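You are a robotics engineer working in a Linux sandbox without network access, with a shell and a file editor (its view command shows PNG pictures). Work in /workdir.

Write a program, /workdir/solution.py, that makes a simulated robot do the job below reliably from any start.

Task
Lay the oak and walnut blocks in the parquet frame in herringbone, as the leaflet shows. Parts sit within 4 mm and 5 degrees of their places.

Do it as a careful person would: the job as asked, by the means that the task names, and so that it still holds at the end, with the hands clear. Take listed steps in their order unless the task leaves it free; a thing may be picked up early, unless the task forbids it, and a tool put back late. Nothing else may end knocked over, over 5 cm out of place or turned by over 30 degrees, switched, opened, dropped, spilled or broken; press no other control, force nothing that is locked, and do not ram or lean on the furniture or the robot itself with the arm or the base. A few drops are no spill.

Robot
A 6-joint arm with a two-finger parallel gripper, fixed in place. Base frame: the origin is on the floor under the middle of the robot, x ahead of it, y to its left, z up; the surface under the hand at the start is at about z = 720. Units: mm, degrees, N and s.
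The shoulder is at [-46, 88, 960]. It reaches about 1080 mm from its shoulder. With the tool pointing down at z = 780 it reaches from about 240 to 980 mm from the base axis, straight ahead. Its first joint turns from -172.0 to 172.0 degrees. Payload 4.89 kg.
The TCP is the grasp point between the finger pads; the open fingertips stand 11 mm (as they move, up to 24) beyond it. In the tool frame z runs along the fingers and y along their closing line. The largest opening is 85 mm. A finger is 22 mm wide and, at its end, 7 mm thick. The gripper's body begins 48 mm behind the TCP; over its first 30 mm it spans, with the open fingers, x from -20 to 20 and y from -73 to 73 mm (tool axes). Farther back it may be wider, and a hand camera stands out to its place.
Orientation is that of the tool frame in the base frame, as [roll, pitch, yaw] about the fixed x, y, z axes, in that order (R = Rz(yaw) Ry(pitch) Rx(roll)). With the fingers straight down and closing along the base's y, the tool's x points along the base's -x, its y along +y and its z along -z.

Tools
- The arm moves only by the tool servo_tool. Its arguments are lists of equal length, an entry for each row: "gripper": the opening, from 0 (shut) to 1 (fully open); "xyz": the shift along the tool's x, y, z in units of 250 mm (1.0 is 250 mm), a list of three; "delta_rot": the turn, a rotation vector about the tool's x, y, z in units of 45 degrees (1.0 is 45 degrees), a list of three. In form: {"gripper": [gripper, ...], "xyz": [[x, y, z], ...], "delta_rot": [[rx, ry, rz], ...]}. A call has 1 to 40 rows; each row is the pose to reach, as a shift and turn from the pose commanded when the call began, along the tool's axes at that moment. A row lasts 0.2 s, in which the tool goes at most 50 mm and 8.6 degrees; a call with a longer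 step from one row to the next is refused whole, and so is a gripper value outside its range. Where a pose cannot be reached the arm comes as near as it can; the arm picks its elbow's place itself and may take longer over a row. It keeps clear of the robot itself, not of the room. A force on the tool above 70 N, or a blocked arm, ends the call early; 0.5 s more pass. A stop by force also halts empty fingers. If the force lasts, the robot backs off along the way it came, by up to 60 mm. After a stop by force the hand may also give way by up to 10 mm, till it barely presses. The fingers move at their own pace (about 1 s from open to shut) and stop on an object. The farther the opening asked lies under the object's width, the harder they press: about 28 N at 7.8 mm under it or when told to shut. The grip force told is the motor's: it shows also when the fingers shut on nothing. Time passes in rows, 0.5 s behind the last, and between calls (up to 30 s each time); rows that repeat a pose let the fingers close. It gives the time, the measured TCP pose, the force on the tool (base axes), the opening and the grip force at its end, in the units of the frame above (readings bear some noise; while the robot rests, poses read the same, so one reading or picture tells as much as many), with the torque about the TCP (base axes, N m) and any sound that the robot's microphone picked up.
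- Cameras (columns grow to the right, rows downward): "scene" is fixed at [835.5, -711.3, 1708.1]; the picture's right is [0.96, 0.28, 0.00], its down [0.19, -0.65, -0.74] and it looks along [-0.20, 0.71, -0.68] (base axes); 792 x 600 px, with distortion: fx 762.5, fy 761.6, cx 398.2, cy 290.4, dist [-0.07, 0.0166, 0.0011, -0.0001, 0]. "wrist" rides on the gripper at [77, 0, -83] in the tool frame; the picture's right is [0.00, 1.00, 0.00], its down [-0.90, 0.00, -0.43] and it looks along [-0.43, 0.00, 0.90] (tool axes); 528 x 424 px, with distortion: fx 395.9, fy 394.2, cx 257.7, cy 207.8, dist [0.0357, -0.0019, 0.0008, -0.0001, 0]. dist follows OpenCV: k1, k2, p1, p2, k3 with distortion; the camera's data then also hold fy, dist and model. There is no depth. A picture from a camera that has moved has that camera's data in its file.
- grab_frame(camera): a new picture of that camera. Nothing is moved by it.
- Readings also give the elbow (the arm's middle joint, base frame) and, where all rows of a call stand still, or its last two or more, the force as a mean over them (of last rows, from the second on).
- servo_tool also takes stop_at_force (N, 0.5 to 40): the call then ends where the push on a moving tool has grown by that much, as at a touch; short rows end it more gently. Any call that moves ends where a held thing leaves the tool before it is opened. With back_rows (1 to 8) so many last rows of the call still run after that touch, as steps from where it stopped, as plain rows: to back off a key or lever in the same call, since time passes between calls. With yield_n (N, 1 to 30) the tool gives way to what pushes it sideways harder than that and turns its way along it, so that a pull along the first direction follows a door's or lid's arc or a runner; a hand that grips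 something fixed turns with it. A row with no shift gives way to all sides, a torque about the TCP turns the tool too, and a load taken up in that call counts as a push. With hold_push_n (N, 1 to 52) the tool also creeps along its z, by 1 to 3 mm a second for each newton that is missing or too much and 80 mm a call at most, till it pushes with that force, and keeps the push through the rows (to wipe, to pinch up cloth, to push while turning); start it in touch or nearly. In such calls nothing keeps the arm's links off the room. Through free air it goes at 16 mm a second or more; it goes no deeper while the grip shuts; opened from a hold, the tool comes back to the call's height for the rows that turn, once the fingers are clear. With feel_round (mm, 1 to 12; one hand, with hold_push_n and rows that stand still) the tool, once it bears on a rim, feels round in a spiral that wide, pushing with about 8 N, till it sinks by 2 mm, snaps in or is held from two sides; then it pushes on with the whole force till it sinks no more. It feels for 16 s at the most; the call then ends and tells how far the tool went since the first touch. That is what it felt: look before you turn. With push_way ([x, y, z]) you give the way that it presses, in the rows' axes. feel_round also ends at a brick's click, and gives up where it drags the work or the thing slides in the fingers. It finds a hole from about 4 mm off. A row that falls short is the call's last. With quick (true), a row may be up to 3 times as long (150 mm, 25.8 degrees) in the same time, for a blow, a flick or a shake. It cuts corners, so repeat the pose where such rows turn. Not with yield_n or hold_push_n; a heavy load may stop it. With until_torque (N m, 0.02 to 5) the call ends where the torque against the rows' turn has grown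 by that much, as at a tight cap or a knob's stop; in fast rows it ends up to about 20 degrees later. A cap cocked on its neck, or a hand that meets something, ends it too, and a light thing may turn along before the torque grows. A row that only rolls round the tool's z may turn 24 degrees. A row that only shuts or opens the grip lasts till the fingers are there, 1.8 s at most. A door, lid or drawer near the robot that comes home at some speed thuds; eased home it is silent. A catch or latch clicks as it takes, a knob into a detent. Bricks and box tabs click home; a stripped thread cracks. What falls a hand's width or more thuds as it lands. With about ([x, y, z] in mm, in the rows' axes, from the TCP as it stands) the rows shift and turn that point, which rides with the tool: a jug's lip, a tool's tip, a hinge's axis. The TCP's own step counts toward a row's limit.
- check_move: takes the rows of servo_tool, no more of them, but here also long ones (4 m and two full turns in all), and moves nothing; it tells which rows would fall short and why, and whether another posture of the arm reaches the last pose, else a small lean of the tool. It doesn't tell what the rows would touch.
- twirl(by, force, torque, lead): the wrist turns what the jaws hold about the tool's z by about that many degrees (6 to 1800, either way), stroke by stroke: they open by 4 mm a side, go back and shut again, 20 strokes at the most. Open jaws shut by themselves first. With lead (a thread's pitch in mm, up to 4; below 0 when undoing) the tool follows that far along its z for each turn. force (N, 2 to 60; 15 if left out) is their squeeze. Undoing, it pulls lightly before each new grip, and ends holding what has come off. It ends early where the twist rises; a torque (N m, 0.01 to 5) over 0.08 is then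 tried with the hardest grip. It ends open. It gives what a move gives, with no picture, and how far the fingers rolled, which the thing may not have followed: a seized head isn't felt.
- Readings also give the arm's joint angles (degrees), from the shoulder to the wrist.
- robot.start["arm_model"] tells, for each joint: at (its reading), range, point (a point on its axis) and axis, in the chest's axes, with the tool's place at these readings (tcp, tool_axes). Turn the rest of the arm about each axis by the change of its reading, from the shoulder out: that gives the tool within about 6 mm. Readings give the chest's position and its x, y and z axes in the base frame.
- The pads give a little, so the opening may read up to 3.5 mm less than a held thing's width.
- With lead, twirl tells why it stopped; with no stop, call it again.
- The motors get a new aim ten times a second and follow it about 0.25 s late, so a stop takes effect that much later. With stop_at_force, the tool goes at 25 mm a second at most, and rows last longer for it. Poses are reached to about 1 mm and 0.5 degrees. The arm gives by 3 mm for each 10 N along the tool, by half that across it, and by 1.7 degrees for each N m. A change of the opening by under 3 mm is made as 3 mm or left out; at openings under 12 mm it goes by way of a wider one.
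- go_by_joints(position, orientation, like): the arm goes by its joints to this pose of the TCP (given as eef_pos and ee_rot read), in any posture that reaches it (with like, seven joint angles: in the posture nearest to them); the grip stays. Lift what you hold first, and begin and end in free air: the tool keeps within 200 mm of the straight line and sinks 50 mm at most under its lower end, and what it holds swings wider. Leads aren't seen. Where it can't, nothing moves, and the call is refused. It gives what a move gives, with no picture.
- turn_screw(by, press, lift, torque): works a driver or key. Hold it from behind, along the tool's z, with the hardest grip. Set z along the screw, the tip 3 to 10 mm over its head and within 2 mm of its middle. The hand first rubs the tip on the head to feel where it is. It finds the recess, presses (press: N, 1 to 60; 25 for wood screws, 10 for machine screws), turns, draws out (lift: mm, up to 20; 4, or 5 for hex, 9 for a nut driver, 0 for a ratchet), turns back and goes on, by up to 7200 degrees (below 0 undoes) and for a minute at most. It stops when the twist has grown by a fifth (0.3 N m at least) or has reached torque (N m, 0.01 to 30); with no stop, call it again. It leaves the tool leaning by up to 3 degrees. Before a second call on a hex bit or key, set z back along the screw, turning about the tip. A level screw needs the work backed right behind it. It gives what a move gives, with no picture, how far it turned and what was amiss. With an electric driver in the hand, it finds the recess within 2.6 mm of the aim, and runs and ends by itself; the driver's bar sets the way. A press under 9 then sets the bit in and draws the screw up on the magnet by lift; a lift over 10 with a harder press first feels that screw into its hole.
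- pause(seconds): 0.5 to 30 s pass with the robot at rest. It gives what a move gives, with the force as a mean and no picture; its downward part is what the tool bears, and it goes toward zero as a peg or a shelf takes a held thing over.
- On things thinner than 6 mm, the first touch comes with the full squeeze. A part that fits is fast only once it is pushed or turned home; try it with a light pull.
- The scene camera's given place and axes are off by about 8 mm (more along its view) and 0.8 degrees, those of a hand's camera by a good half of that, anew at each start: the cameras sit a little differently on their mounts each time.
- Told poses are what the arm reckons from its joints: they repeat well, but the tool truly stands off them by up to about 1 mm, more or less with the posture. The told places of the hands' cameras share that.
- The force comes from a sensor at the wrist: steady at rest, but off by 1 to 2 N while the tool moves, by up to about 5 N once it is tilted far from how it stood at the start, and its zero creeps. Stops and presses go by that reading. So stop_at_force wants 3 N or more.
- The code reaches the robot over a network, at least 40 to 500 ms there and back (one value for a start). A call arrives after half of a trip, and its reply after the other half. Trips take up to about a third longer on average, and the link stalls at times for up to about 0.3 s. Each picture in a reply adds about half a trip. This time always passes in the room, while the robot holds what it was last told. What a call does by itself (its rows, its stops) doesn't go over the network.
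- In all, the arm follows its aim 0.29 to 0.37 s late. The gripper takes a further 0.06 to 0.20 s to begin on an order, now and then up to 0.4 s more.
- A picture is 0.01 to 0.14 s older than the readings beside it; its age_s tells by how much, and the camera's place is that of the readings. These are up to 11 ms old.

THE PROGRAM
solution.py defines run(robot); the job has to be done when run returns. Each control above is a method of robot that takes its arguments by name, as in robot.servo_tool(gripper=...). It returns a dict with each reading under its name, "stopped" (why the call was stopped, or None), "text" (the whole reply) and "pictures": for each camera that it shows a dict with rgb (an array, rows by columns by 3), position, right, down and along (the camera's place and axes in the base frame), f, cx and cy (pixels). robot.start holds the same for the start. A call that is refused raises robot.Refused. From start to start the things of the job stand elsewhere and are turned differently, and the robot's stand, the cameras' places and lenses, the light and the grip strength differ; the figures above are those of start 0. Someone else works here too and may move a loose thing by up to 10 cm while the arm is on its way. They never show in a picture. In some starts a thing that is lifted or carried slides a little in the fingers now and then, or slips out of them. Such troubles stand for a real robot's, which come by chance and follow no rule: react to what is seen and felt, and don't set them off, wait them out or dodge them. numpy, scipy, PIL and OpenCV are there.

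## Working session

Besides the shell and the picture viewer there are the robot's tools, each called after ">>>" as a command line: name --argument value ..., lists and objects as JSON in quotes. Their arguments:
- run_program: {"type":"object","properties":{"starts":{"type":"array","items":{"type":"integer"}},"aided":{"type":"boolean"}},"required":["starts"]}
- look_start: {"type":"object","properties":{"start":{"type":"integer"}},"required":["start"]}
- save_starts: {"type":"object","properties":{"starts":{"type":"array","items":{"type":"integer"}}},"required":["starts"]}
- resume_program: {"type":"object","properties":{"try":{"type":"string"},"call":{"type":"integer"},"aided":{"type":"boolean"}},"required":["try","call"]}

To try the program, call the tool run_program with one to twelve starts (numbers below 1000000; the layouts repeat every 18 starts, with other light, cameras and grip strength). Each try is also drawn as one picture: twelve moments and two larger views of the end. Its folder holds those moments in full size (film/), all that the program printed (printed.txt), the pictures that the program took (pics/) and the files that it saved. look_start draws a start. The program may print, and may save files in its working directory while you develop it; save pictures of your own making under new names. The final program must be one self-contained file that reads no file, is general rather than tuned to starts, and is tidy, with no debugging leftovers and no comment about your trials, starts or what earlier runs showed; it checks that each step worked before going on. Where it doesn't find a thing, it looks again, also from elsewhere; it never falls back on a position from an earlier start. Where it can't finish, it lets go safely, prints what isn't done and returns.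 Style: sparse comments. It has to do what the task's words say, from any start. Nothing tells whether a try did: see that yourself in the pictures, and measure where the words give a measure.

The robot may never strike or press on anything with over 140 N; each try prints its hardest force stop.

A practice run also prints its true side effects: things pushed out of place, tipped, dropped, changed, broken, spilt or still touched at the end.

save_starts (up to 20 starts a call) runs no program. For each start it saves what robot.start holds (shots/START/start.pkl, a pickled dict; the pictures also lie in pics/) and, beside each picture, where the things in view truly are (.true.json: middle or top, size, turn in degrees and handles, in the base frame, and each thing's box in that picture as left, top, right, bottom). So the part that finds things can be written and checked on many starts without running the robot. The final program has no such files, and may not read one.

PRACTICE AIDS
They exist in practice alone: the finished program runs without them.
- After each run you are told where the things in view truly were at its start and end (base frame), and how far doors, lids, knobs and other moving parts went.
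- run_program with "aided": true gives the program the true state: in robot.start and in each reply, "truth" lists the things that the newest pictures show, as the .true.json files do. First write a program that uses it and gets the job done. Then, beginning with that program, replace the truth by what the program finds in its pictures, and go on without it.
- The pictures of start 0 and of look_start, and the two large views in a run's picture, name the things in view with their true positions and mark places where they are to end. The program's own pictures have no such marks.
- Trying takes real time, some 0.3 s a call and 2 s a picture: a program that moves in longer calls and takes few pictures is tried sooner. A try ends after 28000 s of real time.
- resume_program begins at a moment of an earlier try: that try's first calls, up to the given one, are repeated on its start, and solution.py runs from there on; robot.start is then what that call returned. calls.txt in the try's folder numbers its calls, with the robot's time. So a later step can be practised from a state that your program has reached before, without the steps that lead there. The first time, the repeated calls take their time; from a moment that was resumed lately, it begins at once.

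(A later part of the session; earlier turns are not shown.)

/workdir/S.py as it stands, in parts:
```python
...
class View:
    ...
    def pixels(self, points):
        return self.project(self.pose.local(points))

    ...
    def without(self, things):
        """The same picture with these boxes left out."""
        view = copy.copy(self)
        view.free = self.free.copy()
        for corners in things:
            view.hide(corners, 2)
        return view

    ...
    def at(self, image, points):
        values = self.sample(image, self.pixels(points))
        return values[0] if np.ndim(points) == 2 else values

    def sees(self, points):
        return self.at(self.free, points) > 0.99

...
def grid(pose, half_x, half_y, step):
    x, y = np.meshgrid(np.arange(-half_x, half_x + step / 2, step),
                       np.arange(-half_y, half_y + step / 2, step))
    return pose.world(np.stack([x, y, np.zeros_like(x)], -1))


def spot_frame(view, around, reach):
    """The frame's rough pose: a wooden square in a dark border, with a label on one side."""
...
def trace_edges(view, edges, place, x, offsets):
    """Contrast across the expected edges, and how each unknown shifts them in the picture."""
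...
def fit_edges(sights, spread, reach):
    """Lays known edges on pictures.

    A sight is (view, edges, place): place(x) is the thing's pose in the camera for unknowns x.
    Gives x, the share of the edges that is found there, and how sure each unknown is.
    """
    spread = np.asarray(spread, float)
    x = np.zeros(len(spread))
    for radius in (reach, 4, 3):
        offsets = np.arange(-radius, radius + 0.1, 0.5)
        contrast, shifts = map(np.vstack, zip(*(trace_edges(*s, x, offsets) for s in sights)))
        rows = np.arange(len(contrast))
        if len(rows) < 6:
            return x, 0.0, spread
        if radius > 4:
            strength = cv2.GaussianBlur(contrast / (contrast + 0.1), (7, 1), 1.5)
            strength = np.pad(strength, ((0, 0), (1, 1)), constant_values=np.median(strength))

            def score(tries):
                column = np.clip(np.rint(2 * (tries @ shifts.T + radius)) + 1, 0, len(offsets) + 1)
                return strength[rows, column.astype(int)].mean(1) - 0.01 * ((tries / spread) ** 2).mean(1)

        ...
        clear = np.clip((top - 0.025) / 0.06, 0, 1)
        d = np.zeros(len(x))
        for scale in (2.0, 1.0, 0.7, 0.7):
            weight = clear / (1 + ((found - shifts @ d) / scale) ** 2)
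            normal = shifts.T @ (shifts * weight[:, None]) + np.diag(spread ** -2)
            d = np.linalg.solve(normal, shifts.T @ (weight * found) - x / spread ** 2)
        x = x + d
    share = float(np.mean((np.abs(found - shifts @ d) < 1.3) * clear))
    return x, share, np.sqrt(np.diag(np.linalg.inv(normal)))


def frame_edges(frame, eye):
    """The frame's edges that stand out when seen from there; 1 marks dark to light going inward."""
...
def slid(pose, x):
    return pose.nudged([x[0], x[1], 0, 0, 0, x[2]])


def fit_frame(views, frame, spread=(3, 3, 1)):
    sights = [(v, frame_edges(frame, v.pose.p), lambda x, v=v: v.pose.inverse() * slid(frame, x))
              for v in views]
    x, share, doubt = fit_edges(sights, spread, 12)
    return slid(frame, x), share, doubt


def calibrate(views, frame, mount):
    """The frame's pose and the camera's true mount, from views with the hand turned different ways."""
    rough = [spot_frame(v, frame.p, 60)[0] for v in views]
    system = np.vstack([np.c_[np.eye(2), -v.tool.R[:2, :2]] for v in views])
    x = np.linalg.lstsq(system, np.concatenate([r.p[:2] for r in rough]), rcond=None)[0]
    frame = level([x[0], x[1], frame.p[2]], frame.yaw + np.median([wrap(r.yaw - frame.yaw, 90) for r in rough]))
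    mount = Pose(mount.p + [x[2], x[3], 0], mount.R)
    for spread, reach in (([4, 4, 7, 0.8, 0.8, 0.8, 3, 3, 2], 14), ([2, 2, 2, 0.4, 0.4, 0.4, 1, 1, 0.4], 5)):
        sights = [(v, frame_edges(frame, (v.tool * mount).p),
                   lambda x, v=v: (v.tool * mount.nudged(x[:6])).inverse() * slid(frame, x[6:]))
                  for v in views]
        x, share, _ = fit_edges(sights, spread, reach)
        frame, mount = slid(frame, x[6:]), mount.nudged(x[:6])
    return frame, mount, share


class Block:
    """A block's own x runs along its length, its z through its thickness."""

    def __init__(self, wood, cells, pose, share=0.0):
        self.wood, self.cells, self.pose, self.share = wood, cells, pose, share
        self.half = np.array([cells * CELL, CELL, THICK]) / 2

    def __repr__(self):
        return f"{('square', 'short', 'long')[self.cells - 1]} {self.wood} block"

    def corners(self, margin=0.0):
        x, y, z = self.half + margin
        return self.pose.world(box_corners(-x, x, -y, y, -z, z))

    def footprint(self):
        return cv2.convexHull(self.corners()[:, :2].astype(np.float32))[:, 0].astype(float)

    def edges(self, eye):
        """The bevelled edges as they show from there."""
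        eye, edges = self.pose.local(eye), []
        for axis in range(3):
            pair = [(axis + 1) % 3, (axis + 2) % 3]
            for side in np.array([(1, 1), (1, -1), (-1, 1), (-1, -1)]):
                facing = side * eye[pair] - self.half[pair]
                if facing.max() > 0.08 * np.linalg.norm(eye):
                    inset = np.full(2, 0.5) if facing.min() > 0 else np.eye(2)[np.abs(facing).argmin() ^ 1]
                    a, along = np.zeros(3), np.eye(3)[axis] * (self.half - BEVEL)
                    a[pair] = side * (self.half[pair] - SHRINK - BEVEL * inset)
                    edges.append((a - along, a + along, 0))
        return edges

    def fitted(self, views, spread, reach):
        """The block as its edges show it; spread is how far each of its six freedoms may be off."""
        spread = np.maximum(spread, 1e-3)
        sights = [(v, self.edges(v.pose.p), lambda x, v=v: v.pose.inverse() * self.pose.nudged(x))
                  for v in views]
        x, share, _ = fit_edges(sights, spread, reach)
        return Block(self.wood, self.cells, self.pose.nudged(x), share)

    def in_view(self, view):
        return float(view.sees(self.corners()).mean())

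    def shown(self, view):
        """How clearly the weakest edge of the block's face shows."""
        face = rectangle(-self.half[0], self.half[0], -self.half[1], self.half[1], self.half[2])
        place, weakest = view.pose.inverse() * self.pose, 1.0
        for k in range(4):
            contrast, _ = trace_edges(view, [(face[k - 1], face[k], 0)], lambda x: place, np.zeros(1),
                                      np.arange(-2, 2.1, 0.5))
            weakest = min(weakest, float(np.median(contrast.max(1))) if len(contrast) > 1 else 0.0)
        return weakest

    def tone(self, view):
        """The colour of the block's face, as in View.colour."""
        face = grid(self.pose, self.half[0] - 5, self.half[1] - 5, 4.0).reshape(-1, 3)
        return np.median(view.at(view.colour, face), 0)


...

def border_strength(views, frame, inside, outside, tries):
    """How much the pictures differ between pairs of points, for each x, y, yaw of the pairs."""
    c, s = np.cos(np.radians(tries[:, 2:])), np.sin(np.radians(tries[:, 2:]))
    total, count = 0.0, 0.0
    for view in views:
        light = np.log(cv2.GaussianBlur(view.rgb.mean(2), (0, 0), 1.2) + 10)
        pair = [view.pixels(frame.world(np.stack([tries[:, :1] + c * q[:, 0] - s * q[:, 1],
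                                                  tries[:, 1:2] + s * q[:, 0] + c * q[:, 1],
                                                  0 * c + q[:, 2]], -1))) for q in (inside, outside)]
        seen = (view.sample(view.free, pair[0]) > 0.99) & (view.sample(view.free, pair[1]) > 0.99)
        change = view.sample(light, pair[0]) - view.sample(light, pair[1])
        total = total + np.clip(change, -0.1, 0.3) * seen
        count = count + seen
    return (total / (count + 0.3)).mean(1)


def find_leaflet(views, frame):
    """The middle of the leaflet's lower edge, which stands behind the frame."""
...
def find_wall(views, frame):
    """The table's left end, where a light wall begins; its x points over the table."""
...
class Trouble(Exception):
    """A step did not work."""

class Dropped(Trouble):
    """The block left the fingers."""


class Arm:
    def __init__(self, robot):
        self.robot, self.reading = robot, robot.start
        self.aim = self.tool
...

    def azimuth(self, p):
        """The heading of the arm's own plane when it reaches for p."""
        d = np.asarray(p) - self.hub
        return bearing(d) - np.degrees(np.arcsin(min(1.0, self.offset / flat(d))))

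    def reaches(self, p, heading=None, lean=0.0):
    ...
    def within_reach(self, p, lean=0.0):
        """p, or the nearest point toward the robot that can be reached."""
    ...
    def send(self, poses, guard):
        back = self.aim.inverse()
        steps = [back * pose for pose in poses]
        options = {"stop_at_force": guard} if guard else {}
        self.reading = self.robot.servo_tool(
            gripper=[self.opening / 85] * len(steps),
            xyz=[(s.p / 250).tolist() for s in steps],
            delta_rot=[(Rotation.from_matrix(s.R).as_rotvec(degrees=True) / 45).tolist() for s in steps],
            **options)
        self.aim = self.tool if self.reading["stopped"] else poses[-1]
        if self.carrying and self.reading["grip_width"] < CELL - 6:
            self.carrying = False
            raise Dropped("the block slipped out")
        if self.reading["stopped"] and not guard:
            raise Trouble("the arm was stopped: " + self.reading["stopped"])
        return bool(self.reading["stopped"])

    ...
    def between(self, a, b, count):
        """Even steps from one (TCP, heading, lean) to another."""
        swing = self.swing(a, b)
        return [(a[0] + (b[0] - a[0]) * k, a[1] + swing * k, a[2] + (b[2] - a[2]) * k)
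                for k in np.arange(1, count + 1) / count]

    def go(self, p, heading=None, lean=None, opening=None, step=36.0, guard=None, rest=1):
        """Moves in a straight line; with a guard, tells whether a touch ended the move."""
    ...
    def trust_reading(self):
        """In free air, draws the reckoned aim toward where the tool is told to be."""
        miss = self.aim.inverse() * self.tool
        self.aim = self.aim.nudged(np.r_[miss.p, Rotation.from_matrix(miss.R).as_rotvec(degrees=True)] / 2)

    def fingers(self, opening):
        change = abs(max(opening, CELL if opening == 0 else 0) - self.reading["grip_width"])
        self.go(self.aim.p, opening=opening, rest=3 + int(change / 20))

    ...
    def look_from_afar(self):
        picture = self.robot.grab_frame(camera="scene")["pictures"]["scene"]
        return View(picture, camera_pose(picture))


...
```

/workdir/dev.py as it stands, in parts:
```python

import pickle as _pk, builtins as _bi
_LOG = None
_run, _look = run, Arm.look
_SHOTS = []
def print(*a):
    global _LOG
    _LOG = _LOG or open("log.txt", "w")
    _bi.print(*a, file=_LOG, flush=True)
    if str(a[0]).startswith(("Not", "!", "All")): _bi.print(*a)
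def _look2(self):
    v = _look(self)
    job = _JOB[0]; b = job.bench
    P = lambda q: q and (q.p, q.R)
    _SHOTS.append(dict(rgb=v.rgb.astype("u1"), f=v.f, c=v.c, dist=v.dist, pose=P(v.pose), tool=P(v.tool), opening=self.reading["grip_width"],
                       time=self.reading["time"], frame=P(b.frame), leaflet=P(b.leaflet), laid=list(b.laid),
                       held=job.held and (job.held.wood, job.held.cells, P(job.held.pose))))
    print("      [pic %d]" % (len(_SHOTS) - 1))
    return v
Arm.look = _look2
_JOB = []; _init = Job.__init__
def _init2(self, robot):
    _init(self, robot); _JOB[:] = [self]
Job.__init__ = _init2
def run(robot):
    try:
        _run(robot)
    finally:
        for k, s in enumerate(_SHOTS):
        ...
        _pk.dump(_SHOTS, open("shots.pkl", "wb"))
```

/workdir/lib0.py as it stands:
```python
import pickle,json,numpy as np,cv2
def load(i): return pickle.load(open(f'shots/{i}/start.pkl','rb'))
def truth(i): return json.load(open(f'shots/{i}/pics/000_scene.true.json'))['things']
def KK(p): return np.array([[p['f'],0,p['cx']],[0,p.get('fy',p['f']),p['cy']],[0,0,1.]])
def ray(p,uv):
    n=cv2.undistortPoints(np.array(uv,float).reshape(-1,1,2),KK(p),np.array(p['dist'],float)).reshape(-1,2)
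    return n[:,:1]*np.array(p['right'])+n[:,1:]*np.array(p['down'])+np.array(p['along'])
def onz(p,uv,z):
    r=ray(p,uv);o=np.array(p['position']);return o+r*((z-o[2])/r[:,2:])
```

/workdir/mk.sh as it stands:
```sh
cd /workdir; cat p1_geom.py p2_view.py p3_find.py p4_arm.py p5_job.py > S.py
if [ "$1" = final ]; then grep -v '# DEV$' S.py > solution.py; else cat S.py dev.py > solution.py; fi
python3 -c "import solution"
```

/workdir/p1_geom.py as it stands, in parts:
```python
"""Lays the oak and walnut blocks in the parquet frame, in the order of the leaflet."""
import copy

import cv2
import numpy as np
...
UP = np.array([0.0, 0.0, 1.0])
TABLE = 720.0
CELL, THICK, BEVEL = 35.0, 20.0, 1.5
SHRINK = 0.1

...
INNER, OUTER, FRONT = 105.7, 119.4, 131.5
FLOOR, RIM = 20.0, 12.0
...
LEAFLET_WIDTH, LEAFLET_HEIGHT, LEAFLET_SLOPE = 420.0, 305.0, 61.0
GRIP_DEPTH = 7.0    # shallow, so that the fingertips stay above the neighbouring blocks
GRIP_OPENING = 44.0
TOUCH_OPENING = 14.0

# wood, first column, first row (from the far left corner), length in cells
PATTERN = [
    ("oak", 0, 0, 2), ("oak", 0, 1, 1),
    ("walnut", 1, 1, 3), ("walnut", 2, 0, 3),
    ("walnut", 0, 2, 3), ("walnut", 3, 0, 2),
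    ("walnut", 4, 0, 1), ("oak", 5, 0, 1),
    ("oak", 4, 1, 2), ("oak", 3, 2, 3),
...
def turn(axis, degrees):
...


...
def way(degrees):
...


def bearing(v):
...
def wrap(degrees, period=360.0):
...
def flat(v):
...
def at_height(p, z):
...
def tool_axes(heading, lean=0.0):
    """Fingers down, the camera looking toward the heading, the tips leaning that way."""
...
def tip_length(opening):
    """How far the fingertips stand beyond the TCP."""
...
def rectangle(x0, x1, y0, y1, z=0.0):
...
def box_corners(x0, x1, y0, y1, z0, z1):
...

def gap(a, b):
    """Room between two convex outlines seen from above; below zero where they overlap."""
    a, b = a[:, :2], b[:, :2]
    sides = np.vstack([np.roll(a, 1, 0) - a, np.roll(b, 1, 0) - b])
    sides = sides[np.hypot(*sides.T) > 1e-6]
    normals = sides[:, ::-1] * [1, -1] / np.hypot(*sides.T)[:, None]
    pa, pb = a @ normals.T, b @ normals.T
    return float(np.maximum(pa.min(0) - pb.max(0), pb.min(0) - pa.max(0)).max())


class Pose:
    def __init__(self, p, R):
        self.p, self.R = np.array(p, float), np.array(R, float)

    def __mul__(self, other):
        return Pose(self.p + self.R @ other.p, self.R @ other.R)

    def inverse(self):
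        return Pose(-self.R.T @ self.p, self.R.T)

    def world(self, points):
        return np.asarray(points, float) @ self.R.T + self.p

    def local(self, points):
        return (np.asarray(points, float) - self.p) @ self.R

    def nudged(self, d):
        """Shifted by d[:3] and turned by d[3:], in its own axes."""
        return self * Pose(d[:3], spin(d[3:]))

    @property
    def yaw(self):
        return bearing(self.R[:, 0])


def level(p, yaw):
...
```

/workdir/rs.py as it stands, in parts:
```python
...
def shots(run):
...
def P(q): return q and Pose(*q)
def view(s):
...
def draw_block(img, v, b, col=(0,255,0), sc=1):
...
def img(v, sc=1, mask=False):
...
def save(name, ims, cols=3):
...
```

```bash
cd /workdir && for s in 2 3 4 5 7 8; do echo == $s; grep -h 'not there\|slide\|True 3[0-9]\.[0-9] \[.*\]$\|False 0.0 \[.*\]$' runs/008_start$s/log.txt | grep -v down | cut -c1-110; grep -h held runs/008_start$s/log.txt | python3 -c "
import sys,re,numpy as np
a=np.array([[float(x) for x in re.findall(r'-?\d+\.?\d*(?:e-?\d+)?',l)] for l in sys.stdin]); print('held absmax',abs(a).max(0),a[:,-1].min())"; done
```

```text
== 2
  slide square oak block [630. 815. 730.] [-44. -75.   0.] 24
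  slide square oak block [613. 795. 730.] [-45. -45.   0.] 18
  slide square oak block [604. 786. 730.] [-36. -36.   0.] 12
  slide square oak block [589. 770. 730.] [-19. -19.   0.] 12
  slide square oak block [576. 758. 730.] [-14.   4.   0.] 12
  slide square walnut block [851. 463. 730.] [-11.  11.   0.] 0
held absmax [4.3  1.1  3.1  0.54 3.64 1.24 0.95] 0.74
== 3
  grip short oak block [184.3 608.5 729.9] 0.82 False 0.0 [ 0.1 -0.4 -0.4]
  not there short oak block [184. 609. 730.]
held absmax [0.7  0.7  1.2  0.39 3.61 0.44 0.97] 0.72
== 4
held absmax [3.7  0.7  1.4  0.63 3.68 1.1  0.97] 0.69
== 5
held absmax [0.9  0.8  1.1  0.34 3.41 0.48 0.95] 0.63
== 7
  grip long walnut block [795.3 433.6 730.3] 0.89 False 0.0 [0.2 0.5 0.6]
  not there long walnut block [795. 434. 730.]
  slide short oak block [529. 869. 730.] [-38. -65.   0.] 24
  slide square walnut block [939. 396. 730.] [-63.   0.   0.] 18
  slide square walnut block [917. 395. 730.] [-39.   0.   0.] 12
  slide square walnut block [899. 394. 730.] [-23.  13.   0.] 12
  slide square walnut block [886. 402. 730.] [-13.   7.   0.] 12
held absmax [0.7  0.5  1.1  0.36 3.4  0.44 1.  ] 0.66
== 8
held absmax [0.9  0.6  1.4  0.9  3.02 1.07 1.  ] 0.72
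```

```bash
cd /workdir && head -3 runs/008_start6/log.txt >/dev/null; grep -v '\[pic' runs/008_start6/log.txt | cut -c1-130 | head -62 | grep -v 'grip\|yaw'; python3 - <<'EOF'
from rs import *
S = shots('008_start6')
ims=[]
for i in (19,25,26):
    s=S[i]; v=view(s); a=img(v,1); fr=P(s['frame'])
    for e0,e1,_ in frame_edges(fr,v.pose.p):
        p=v.pixels(fr.world(np.linspace(e0,e1,10))); cv2.polylines(a,[(p*16).astype(np.int32)],False,(255,0,255),1,cv2.LINE_AA,4)
    if s['held']: draw_block(a,v,Block(s['held'][0],s['held'][1],v.tool*P(s['held'][2])))
    ims.append(a)
S = shots('008_start8')
for i in (2,4,5):
    ims.append(img(view(S[i])))
save('a',ims,3)
EOF
```

```text
frame [599.1 316.9 739.9] -44.02 [ 78.1  -4.  -75.6] 0.94
survey 16 [130. 242. -20.] 0.24
('oak', 0, 0, 2) 41.8
  held [-0.1 -0.9  0.1] [-0.06 -0.49  0.68] 0.87
  hover [1.3 0.7] 0.0 0.98 [0.14 0.29 0.14]
   down False 0.2 [ 0.2 -0.6 -0.1]
   snug True 1.5 [ 1.  -0.6 -0.4]
   snug False 4.5 [-0.5 -2.9 -0.3]
   at [1.7 1.5 7.3]
   top 20.0
  frame [-0.1  0.1] 0.08 0.91
('oak', 0, 1, 1) 80.1
  held [-0.1 -0.6  0.6] [-0.4  -0.74  0.76] 0.92
  hover [0.4 1.7] -0.06 1.0 [0.11 0.24 0.15]
   down False 0.4 [ 1.1  0.1 -0.1]
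   snug True 2.4 [ 0.1  0.1 -0.5]
   snug True 4.8 [ 0.  -1.3 -0.4]
   at [1.2 2.1 8.2]
   top 20.0
  frame [-0.6  0.2] 0.11 0.9
('walnut', 1, 1, 3) 117.4
  held [-0.1 -1.1  1.4] [-0.19 -2.32  0.61] 0.84
  hover [2. 1.] 0.02 0.87 [0.1  0.5  0.14]
   down False 0.2 [ 0.3 -0.  -0.5]
   snug True 1.9 [ 0.8  0.1 -0.4]
   snug True 3.3 [ 0.5 -0.8 -0.4]
   at [1.2 0.1 7.3]
   top 20.2
  frame [-0.3  0.2] 0.11 0.9
('walnut', 2, 0, 3) 154.1
  held [-0.  -0.9  0.5] [ 0.1  -2.21  1.39] 0.9
  hover [ 1.8 -0.6] 0.34 0.94 [0.13 0.27 0.13]
   down False 0.2 [-0.  -0.3  0.5]
   snug True 1.0 [ 0.3 -0.1 -0.7]
   snug True 2.0 [-0.  -1.  -0.3]
   at [ 2.5 -0.4  7.8]
   top 19.7
  frame [-0.2 -0.2] 0.19 0.91
('walnut', 0, 2, 3) 189.6
  held [-0.1 -1.   0. ] [ 0.11 -0.35  0.69] 0.93
  hover [0.8 0. ] 0.02 1.0 [0.41 1.5  0.27]
   down False 0.1 [ 0.8 -0.4  0.4]
   snug True 0.6 [ 0.8 -0.9 -0.2]
   snug False 5.2 [ 2.9 -1.5 -0.3]
   at [0.7 2.1 7.5]
   top 20.1
  frame [-0.3  0.4] -0.0 0.9
('walnut', 3, 0, 2) 226.9
  held [-0.2 -0.9 -0.2] [ 0.14 -0.43  0.96] 0.77
  hover [-1.9  0.3] -0.17 0.82 [0.15 0.17 0.1 ]
```

View /workdir/v/a.png

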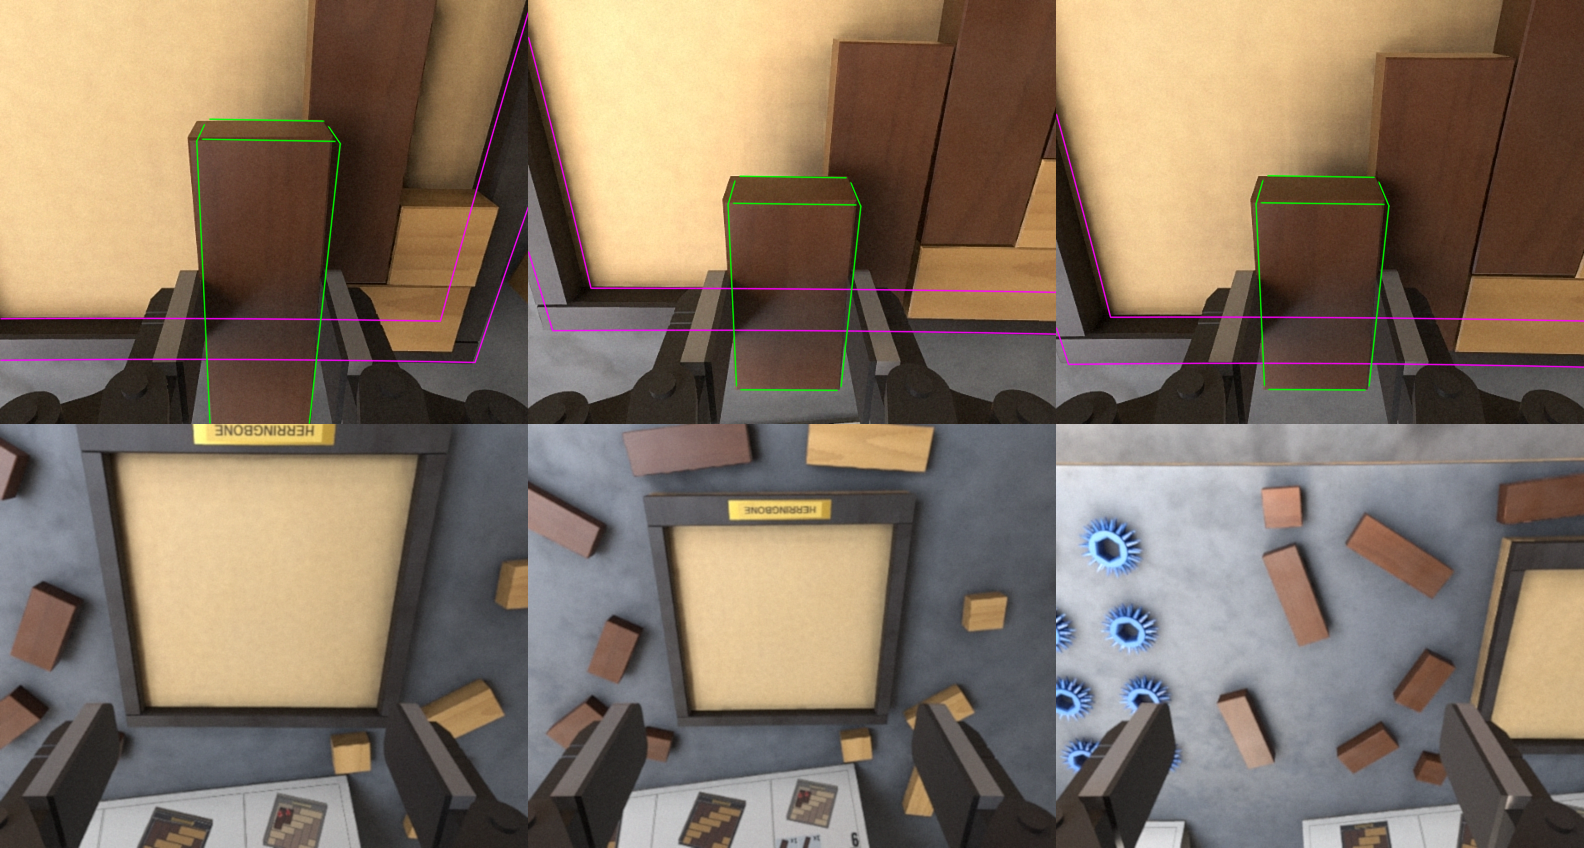

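```bash
cd /workdir && grep -c 'down True' runs/008*/log.txt; grep -h ' top ' runs/008*/log.txt | awk '{print $2}' | sort -n | sed -n '1p;$p'; for s in 2 4; do grep -B1 -A7 'held \[ *-\?[2-9]' runs/008_start$s/log.txt | cut -c1-100; done; grep -A12 -m1 'slide' runs/008_start7/log.txt | head -3; sed -n '/^2[0-9][0-9] /p' runs/008_start7/calls.txt | head -0; python3 - <<'EOF'
from rs import *
import re
ims=[]
for run in ('008_start2','008_start4'):
    S=shots(run); L=open('runs/'+run+'/log.txt').read().split('\n')
    for k,l in enumerate(L):
        if re.match(r'  held \[ *-?[2-9]',l):
            i=int(re.findall(r'\d+',L[k-1])[0]); s=S[i]; v=view(s); a=img(v,1)
            draw_block(a,v,Block(s['held'][0],s['held'][1],v.tool*P(s['held'][2]))); ims.append(a)
save('a',ims,3)
EOF
```

```text
runs/008_start1/log.txt:0
runs/008_start2/log.txt:0
runs/008_start3/log.txt:0
runs/008_start4/log.txt:0
runs/008_start5/log.txt:0
runs/008_start6/log.txt:0
runs/008_start7/log.txt:0
runs/008_start8/log.txt:0
19.7
20.4
      [pic 50]
  held [-4.3 -0.  -3.1] [-0.27 -2.99 -0.34] 0.83
  hover [1.2 0.8] -0.15 0.98 [0.38 0.09 0.13]
   yaw 0.02
   down False -0.4 [ 0.5  0.2 -0.6]
   snug False 5.5 [ 0.6 -0.1 -0.6]
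   snug True 2.6 [ 0.6 -0.8 -0.9]
   at [-2.3 -0.3  4. ]
   top 20.0
--
      [pic 53]
  held [-2.9  0.8  0.3] [ 0.26 -3.64  0.  ] 0.74
  hover [1.8 0. ] -0.17 1.0 [0.28 0.07 0.09]
   yaw 0.17
   down False -0.2 [-0.   0.1 -1.1]
   snug False 4.8 [ 0.8  0.1 -1.2]
   snug True 2.8 [ 0.6 -1.  -1. ]
   at [-1.6 -0.3  7.6]
   top 20.0
--
      [pic 56]
  held [-4.1  1.1  1.8] [ 0.32 -2.21 -0.33] 0.83
  hover [ 1.7 -0.4] -0.03 1.0 [0.59 0.27 0.21]
   yaw -0.01
   snug True 3.0 [ 0.  -0.3 -1.2]
   down False 0.8 [ 0.4  0.2 -1. ]
   snug False 5.9 [ 0.6 -1.3 -0.9]
   at [-2.7 -0.1 10.5]
   top 20.0
      [pic 37]
  held [-3.7 -0.7  1.2] [-0.26 -3.08 -0.01] 0.88
  hover [-0. -1.] -0.01 0.95 [0.32 0.25 0.2 ]
   yaw 0.18
   snug False 5.9 [ 0.5  0.5 -0.4]
   down False -0.5 [0.1 0.2 0.4]
   snug True 2.4 [ 0.2 -0.8 -0.1]
   at [-2.6 -0.7  8.3]
   top 20.1
  slide short oak block [529. 869. 730.] [-38. -65.   0.] 24
      [pic 37]
      [pic 38]
```

View /workdir/v/a.png

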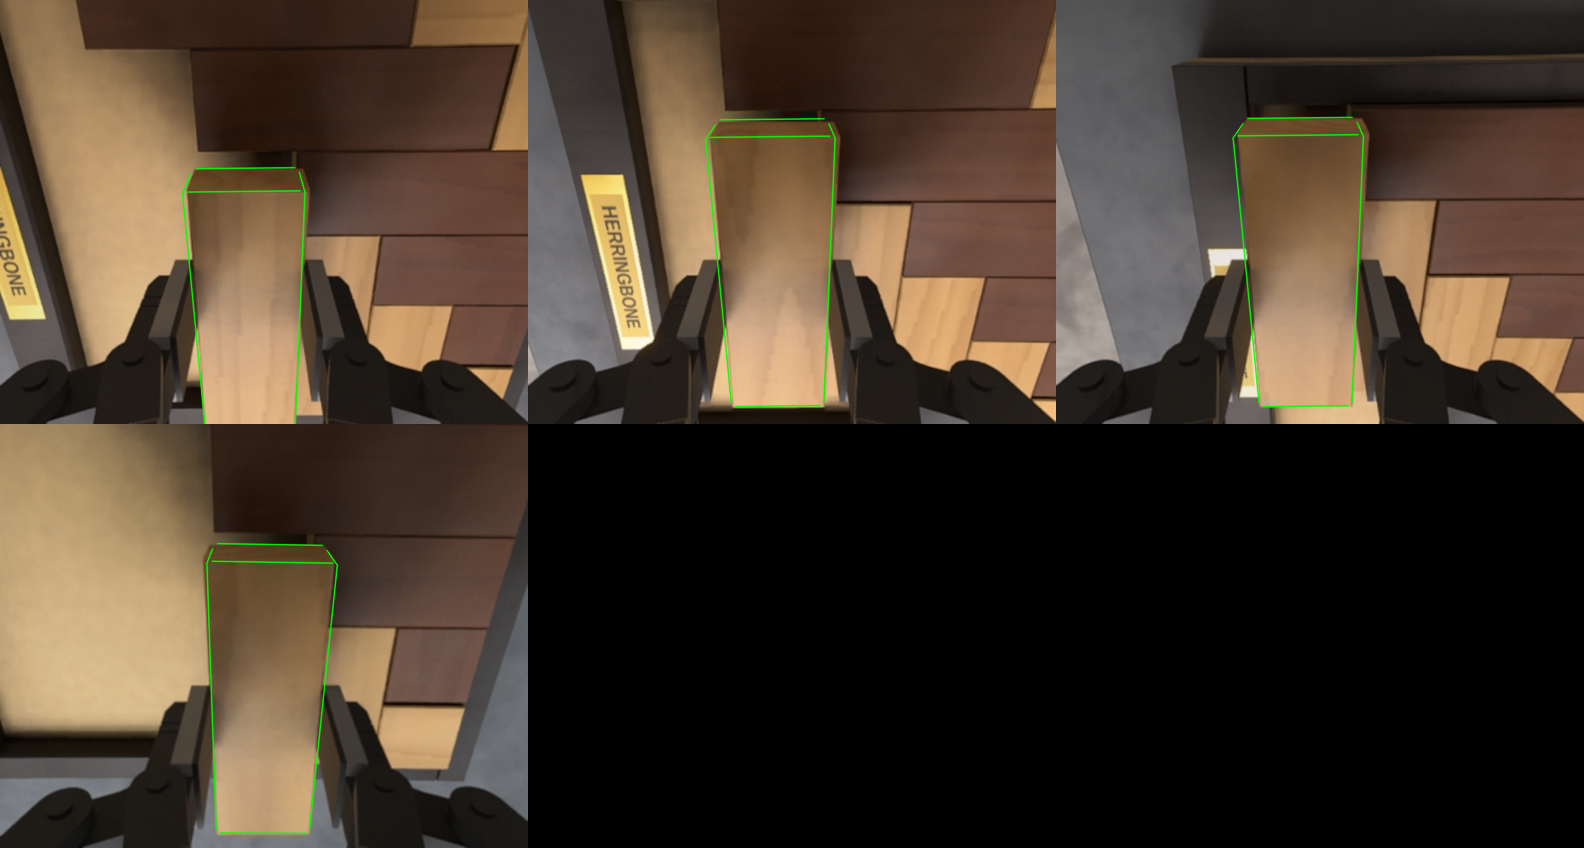

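```bash
cd /workdir
cat > t5.py <<'EOF'
from rs import *
import lib0, re
def grain(b,v):
    face=v.at(np.log(v.rgb.mean(2)+12), grid(b.pose.nudged([0,0,THICK/2,0,0,0]),14,14,0.4))
    out=[]
    for im in (face, face.T):
        lines=np.diff(cv2.GaussianBlur(im,(0,0),sigmaX=6,sigmaY=1.5),axis=0)
        lines=np.median(lines,1); lines-=cv2.GaussianBlur(lines[None],(0,0),10)[0]
        out.append(np.mean(np.abs(lines)))
    return np.log(out[0]/out[1]), face
ims=[]
for st in range(0,9):
    run='007' if st==0 else '008_start%d'%st
    S=shots(run); T=lib0.truth(st)
    T=[t for t in (T.values() if isinstance(T,dict) else T)]
    if st==0: print(str(T[0])[:300])
    L=open(glob.glob('runs/'+run+'*')[0]+'/log.txt').read().split('\n')
    for k,l in enumerate(L):
        if l.startswith('  grip square'):
            i=int(re.findall(r'\d+',L[k-1])[0]); v=view(S[i]); p=np.array([float(x) for x in re.findall(r'-?\d+\.?\d*(?:e[+-]\d+)?',l)[:3]])
            t=min(T,key=lambda t: flat(np.array(t['middle'])-p) if 'middle' in t else 1e9)
            if flat(np.array(t['middle'])-p)>5: continue
            yaw=[t[k] for k in t if k.startswith('turn')][0]
            b=Block('oak',1,level(p,yaw)); g,face=grain(b,v)
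            print(st,l.split()[2],round(g,2),end=' | ')
            ims.append(cv2.resize(np.dstack([np.clip(128+(face-face.mean())*600,0,255)]*3).astype('u1'),(140,140)))
save('a',ims,9)
EOF
python3 t5.py
```

```text
{'name': 'short oak block', 'centre': [433.0, 412.0, 730.0], 'size': [70.0, 35.0, 20.0], 'yaw': 143.0, 'tilt': 0, 'foot_top_z': [720.0, 740.0], 'box': [341, 243, 375, 273]}Traceback (most recent call last):
  File "/workdir/t5.py", line 22, in <module>
    if flat(np.array(t['middle'])-p)>5: continue
                     ~^^^^^^^^^^
KeyError: 'middle'
```

```bash
cd /workdir && sed -i "s/'middle'/'centre'/g; s/yaw=\[t\[k\] for k in t if k.startswith('turn')\]\[0\]/yaw=t['yaw']/" t5.py && python3 t5.py
```

```text
{'name': 'short oak block', 'centre': [433.0, 412.0, 730.0], 'size': [70.0, 35.0, 20.0], 'yaw': 143.0, 'tilt': 0, 'foot_top_z': [720.0, 740.0], 'box': [341, 243, 375, 273]}
0 oak 1.61 | 0 walnut 0.7 | 0 oak 0.9 | 1 oak 1.7 | 2 oak 2.62 | 2 walnut 1.16 | 3 oak 2.74 | 3 walnut 0.96 | 3 oak 1.61 | 3 walnut 1.38 | 4 oak 2.8 | 4 walnut 1.16 | 4 oak 1.62 | 4 walnut 0.78 | 5 oak 1.05 | 5 walnut 0.7 | 5 oak 2.23 | 5 walnut 0.49 | 6 oak 1.84 | 7 oak 1.43 | 7 walnut 1.0 | 7 oak 2.3 | 8 oak 0.95 | 8 walnut 0.75 | 8 oak 2.24 | 
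```

View /workdir/v/a.png

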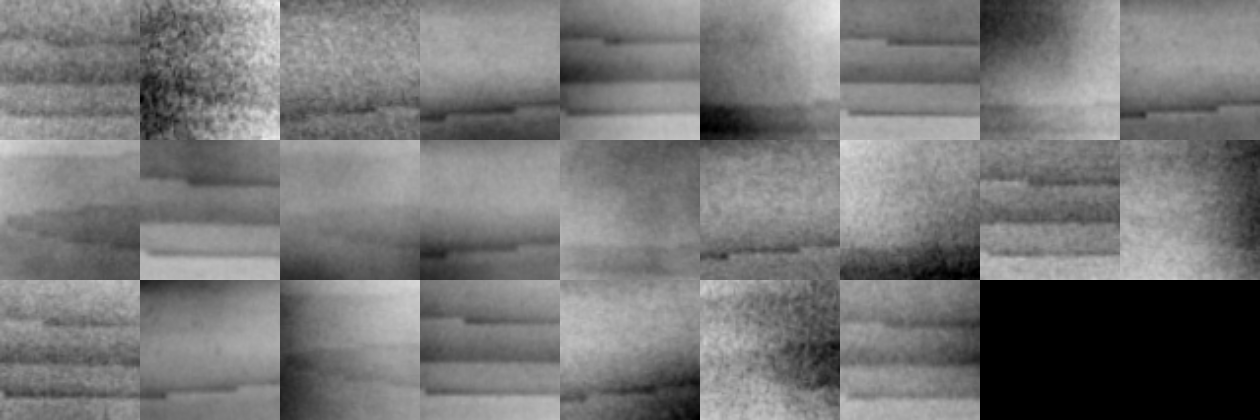

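```bash
cd /workdir && mkdir -p old && cp p?_*.py dev.py old/ && python3 - <<'EOF'
s=open('p1_geom.py').read()
s=s.replace("import copy\n","import copy\nfrom collections import Counter, namedtuple\n")
s=s.replace("CELL, THICK, BEVEL = 35.0, 20.0, 1.5\nSHRINK = 0.1","CELL, THICK, BEVEL = 35.0, 20.0, 1.5")
s=s.replace('''GRIP_OPENING = 44.0
TOUCH_OPENING = 14.0
''','''GRIP_ROOM = 9.0     # by which the open fingers are wider than the block
TOUCH_OPENING = 14.0
CRUISE = 92.0       # the TCP's least height over the table while it travels
PLAY = 4.5          # a block comes down this far from its place and is then slid home
''')
s=s.replace('''def gap(a, b):''','''def footprint(points):
    return cv2.convexHull(np.asarray(points)[:, :2].astype(np.float32))[:, 0].astype(float)


def gap(a, b):''')
open('p1_geom.py','w').write(s)

s=open('p3_find.py').read()
s=s.replace("    return x, share, np.sqrt(np.diag(np.linalg.inv(normal)))","    return x, share")
s=s.replace("return x, 0.0, spread","return x, 0.0")
s=s.replace("    Gives x, the share of the edges that is found there, and how sure each unknown is.","    Gives x and the share of the edges that is found there.")
s=s.replace("x, share, doubt = fit_edges(sights, spread, 12)\n    return slid(frame, x), share, doubt","x, share = fit_edges(sights, spread, 12)\n    return slid(frame, x), share")
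s=s.replace("x, share, _ = fit_edges","x, share = fit_edges")
s=s.replace("def fit_frame(views, frame, spread=(3, 3, 1)):","def fit_frame(views, frame, spread):")
a=s.index('class Block:'); b=s.index('def border_strength')
s=s[:a]+'''class Block:
    """A block's own x runs along its length, its z through its thickness."""

    def __init__(self, wood, cells, pose, share=0.0):
        self.wood, self.cells, self.pose, self.share = wood, cells, pose, share
        self.kind = (wood, cells)
        self.half = np.array([cells * CELL, CELL, THICK]) / 2

    def __repr__(self):
        return f"{('square', 'short', 'long')[self.cells - 1]} {self.wood} block"

    def placed(self, pose):
        return Block(self.wood, self.cells, pose, self.share)

    @property
    def tilt(self):
        return float(np.degrees(np.arccos(min(1.0, abs(self.pose.R[2, 2])))))

    @property
    def lie(self):
        """The bearing of its length, or of its width if it stands on end."""
        steep = np.abs(self.pose.R[2])
        return bearing(self.pose.R[:, int(steep[0] > (0.8 if self.cells > 1 else steep[1] + 0.05))])

    @property
    def bottom(self):
        return float(self.corners()[:, 2].min())

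    @property
    def top(self):
        """The point of its surface above its middle."""
        return self.pose.p + (self.half / (np.abs(self.pose.R[2]) + 1e-9)).min() * UP

    def corners(self, margin=0.0):
        x, y, z = self.half + margin
        return self.pose.world(box_corners(-x, x, -y, y, -z, z))

    def footprint(self):
        return footprint(self.corners())

    def wires(self, count):
        """Points along all its edges."""
        corners = self.corners()
        return np.linspace(corners[BOX_EDGES[:, 0]], corners[BOX_EDGES[:, 1]], count).reshape(-1, 3)

    def edges(self, eye):
        """The bevelled edges as they show from there."""
        eye, edges = self.pose.local(eye), []
        for axis in range(3):
            pair = [(axis + 1) % 3, (axis + 2) % 3]
            for side in np.array([(1, 1), (1, -1), (-1, 1), (-1, -1)]):
                facing = side * eye[pair] - self.half[pair]
                if facing.max() > 0.08 * np.linalg.norm(eye):
                    inset = np.full(2, 0.5) if facing.min() > 0 else np.eye(2)[np.abs(facing).argmax()]
                    a, along = np.zeros(3), np.eye(3)[axis] * (self.half - BEVEL)
                    a[pair] = side * (self.half[pair] - 0.1 - BEVEL * inset)
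                    edges.append((a - along, a + along, 0))
        return edges

    def fitted(self, views, spread, reach):
        """The block as its edges show it; spread is how far each of its six freedoms may be off."""
        sights = [(v, self.edges(v.pose.p), lambda x, v=v: v.pose.inverse() * self.pose.nudged(x))
                  for v in views]
        x, share = fit_edges(sights, np.maximum(spread, 1e-3), reach)
        return Block(self.wood, self.cells, self.pose.nudged(x), share)

    def contrasts(self, view, edges):
        """How clearly each of these edges shows; nan where it is hidden."""
        place, offsets = view.pose.inverse() * self.pose, np.arange(-1.5, 1.6, 0.5)
        traces = [trace_edges(view, [edge], lambda x: place, np.zeros(1), offsets)[0] for edge in edges]
        return np.array([np.median(t.max(1)) if len(t) > 1 else np.nan for t in traces])

    def support(self, views):
        """The share of its edges that the pictures bear out, the short ones counting for less."""
        clear, weights = [], []
        for view in views:
            edges = self.edges(view.pose.p)
            clear += list(np.clip((self.contrasts(view, edges) - 0.03) / 0.06, 0, 1))
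            weights += [min(CELL, np.linalg.norm(a - b)) ** 2 for a, b, _ in edges]
        weights = np.where(np.isnan(clear), 0, weights)
        return float(np.nan_to_num(clear) @ weights / (weights.sum() + 100))

    def whole_in(self, view):
        """Whether the picture shows its face with all four edges."""
        edges = [e for e in self.edges(view.pose.p) if min(e[0][2], e[1][2]) > 0]
        return self.share > 0.6 and len(edges) == 4 and bool((self.contrasts(view, edges) > 0.05).all())

    def wood_in(self, view):
        face = grid(self.pose, self.half[0] - 5, self.half[1] - 5, 4.0).reshape(-1, 3)
        red, yellow = np.median(view.at(view.colour, face), 0)
        return "oak" if yellow > 0.9 * red else "walnut"

    def grain_in(self, view):
        """The bearing of the grain on its face."""
        face = grid(self.pose.nudged([0, 0, THICK / 2, 0, 0, 0]), 14, 14, 0.4)
        light, streaks = view.at(np.log(view.rgb.mean(2) + 12), face), []
        for image in (light, light.T):
            steps = np.median(np.diff(cv2.GaussianBlur(image, (0, 0), sigmaX=6, sigmaY=1.5), axis=0), 1)
            streaks.append(np.abs(steps - cv2.GaussianBlur(steps[None], (0, 0), 10)[0]).mean())
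        return self.pose.yaw + (90 if self.cells == 1 and streaks[1] > streaks[0] else 0)


def find_blocks(view, table):
    """The blocks that lie flat on the table and are wholly in view, and where else wood shows."""
    wood, step = view.wood(), 1.5
    middle = view.pose.p + view.pose.R[:, 2] * (table - view.pose.p[2]) / view.pose.R[2, 2]
    size = min(450.0, 1.3 * (view.pose.p[2] - table))
    points = grid(level(middle, 0), size, size, step)
    # Only where a block stands is there wood in the picture at every height.
    solid = np.min([view.at(wood, points + z * UP) for z in (2, 10, 19)], 0)
    solid *= view.at(view.free, points + 19 * UP)
    mask = cv2.morphologyEx((solid > 0.5).astype(np.uint8), cv2.MORPH_OPEN, np.ones((5, 5), np.uint8))
    blocks, patches = [], []
    for contour in cv2.findContours(mask, cv2.RETR_EXTERNAL, cv2.CHAIN_APPROX_NONE)[0]:
        (u, v), (length, width), yaw = cv2.minAreaRect(contour)
        if length < width:
            length, width, yaw = width, length, yaw + 90
        if cv2.contourArea(contour) * step ** 2 < 500:
            continue
        pose = level(points[0, 0] + [u * step, v * step, THICK / 2], yaw)
        if width * step < 60 and length * step < 135:
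            cells = int(np.clip(round(length * step / CELL - 0.1), 1, 3))
            block = Block(None, cells, pose).fitted([view], [5, 5, 0, 0, 0, 24 / cells], 14)
            if block.whole_in(view):
                blocks.append(Block(block.wood_in(view), cells, block.pose, block.share))
                continue
        patches.append(pose.p)
    return blocks, patches


def edge_maps(view, wood):
    """For eight directions, how near each pixel is to such an edge; and how like the wood's face it is."""
    light = np.log(cv2.GaussianBlur(view.rgb, (0, 0), 1.2) + 30)
    gy, gx = np.gradient(light, axis=(0, 1))
    double = ((gx + 1j * gy) ** 2).mean(2)
    strength = np.sqrt(np.abs(double)) * view.free
    ridge = strength > 1.15 * cv2.blur(strength, (7, 7))
    clear = np.clip((strength - 0.008) / 0.02, 0, 1) * ridge
    maps = np.empty((2, 8) + clear.shape, np.float32)
    for k in range(8):
        along = np.clip(-np.cos(np.angle(double) - k * np.pi / 4) * 1.6 - 0.4, 0, 1)
        for j, size in enumerate((11, 3)):
            near = cv2.dilate((clear * along).astype(np.float32), np.ones((size, size), np.uint8))
            maps[j, k] = np.where(view.free > 0, cv2.GaussianBlur(near, (0, 0), size / 3), 0.35)
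    oak = np.clip((view.colour[..., 1] - 0.9 * view.colour[..., 0]) / 0.08 + 0.5, 0, 1)
    plain = 1 - np.clip(4 * cv2.blur(clear.astype(np.float32), (9, 9)), 0, 1)
    return maps, np.where(view.free > 0, view.wood() * (oak if wood == "oak" else 1 - oak) * plain, 0.35)


def box_scores(view, edges, face, block, p, R):
    """How well the block shows at each of many poses."""
    def spots(pixels):
        return tuple(np.clip(pixels[..., k].round().astype(int), 0, face.shape[1 - k] - 1) for k in (1, 0))

    corners = block.corners()
    pixels = view.pixels(p[:, None] + corners @ R.transpose(0, 2, 1)).astype(np.float32)
    eye = ((view.pose.p - p)[:, None] @ R)[:, 0]
    outward = np.sign(corners[BOX_EDGES].sum(1))
    visible = (eye[:, None] * outward - block.half).max(2) > 15
    a, d = pixels[:, BOX_EDGES[:, 0]], pixels[:, BOX_EDGES[:, 1]] - pixels[:, BOX_EDGES[:, 0]]
    direction = np.rint(np.arctan2(d[..., 1], d[..., 0]) * 8 / np.pi).astype(int) % 8
    found = np.mean([edges[(direction, *spots(a + k * d))] for k in (0.14, 0.38, 0.62, 0.86)], 0)
    weight = visible * np.sqrt(np.hypot(d[..., 0], d[..., 1]))
    inner = np.einsum("kc,ncj->nkj", INNER_POINTS, pixels)
    return (found * weight).sum(1) / (weight.sum(1) + 1e-6) + 0.4 * face[spots(inner)].mean(1)


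def find_stray(views, kind, around, solids, table):
    """A block in any attitude that rests on the known things near a point, or None."""
    block, random, reach = Block(*kind, level(np.zeros(3), 0)), np.random.default_rng(0), 115
    size, origin = 2 * reach + 160, around[:2] - reach - 80
    heights = np.full((size, size), table, np.float32)
    for outline, top in sorted(solids, key=lambda solid: solid[1]):
        cv2.fillConvexPoly(heights, (outline - origin).round().astype(np.int32), float(top))
    heights = cv2.erode(heights, np.ones((5, 5), np.uint8))
    skin, maps = np.unique(block.wires(2 + 2 * block.cells), axis=0), [edge_maps(v, kind[0]) for v in views]

    def resting(tries):
        R = Rotation.from_euler("xyz", tries[:, 3:], degrees=True).as_matrix()
        points = skin @ R.transpose(0, 2, 1)
        x, y = np.clip(points[..., :2] + tries[:, None, :2] - origin, 0, size - 1).astype(int).transpose(2, 0, 1)
        return np.c_[tries[:, :2], np.maximum(tries[:, 2], (heights[y, x] - points[..., 2]).max(1))], R

    def score(tries, sharp):
        poses = [resting(part) for part in np.array_split(tries, len(tries) // 10000 + 1)]
        return np.concatenate([np.mean([box_scores(v, edges[sharp], face, block, *pose)
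                                        for v, (edges, face) in zip(views, maps)], 0) for pose in poses])

    def leaders(tries, scores, count):
        """The best ones, unlike each other."""
        order = np.argsort(-scores)
        cells = np.rint(tries[order][:, [0, 1, 3, 5]] / [16, 16, 45, 30])
        return tries[order[np.sort(np.unique(cells, axis=0, return_index=True)[1])[:count]]]

    count = 150000
    tries = random.uniform(-1, 1, (count, 6)) * [reach, reach, 0, 90, 0, 90] + [*around[:2], table, 0, 0, 0]
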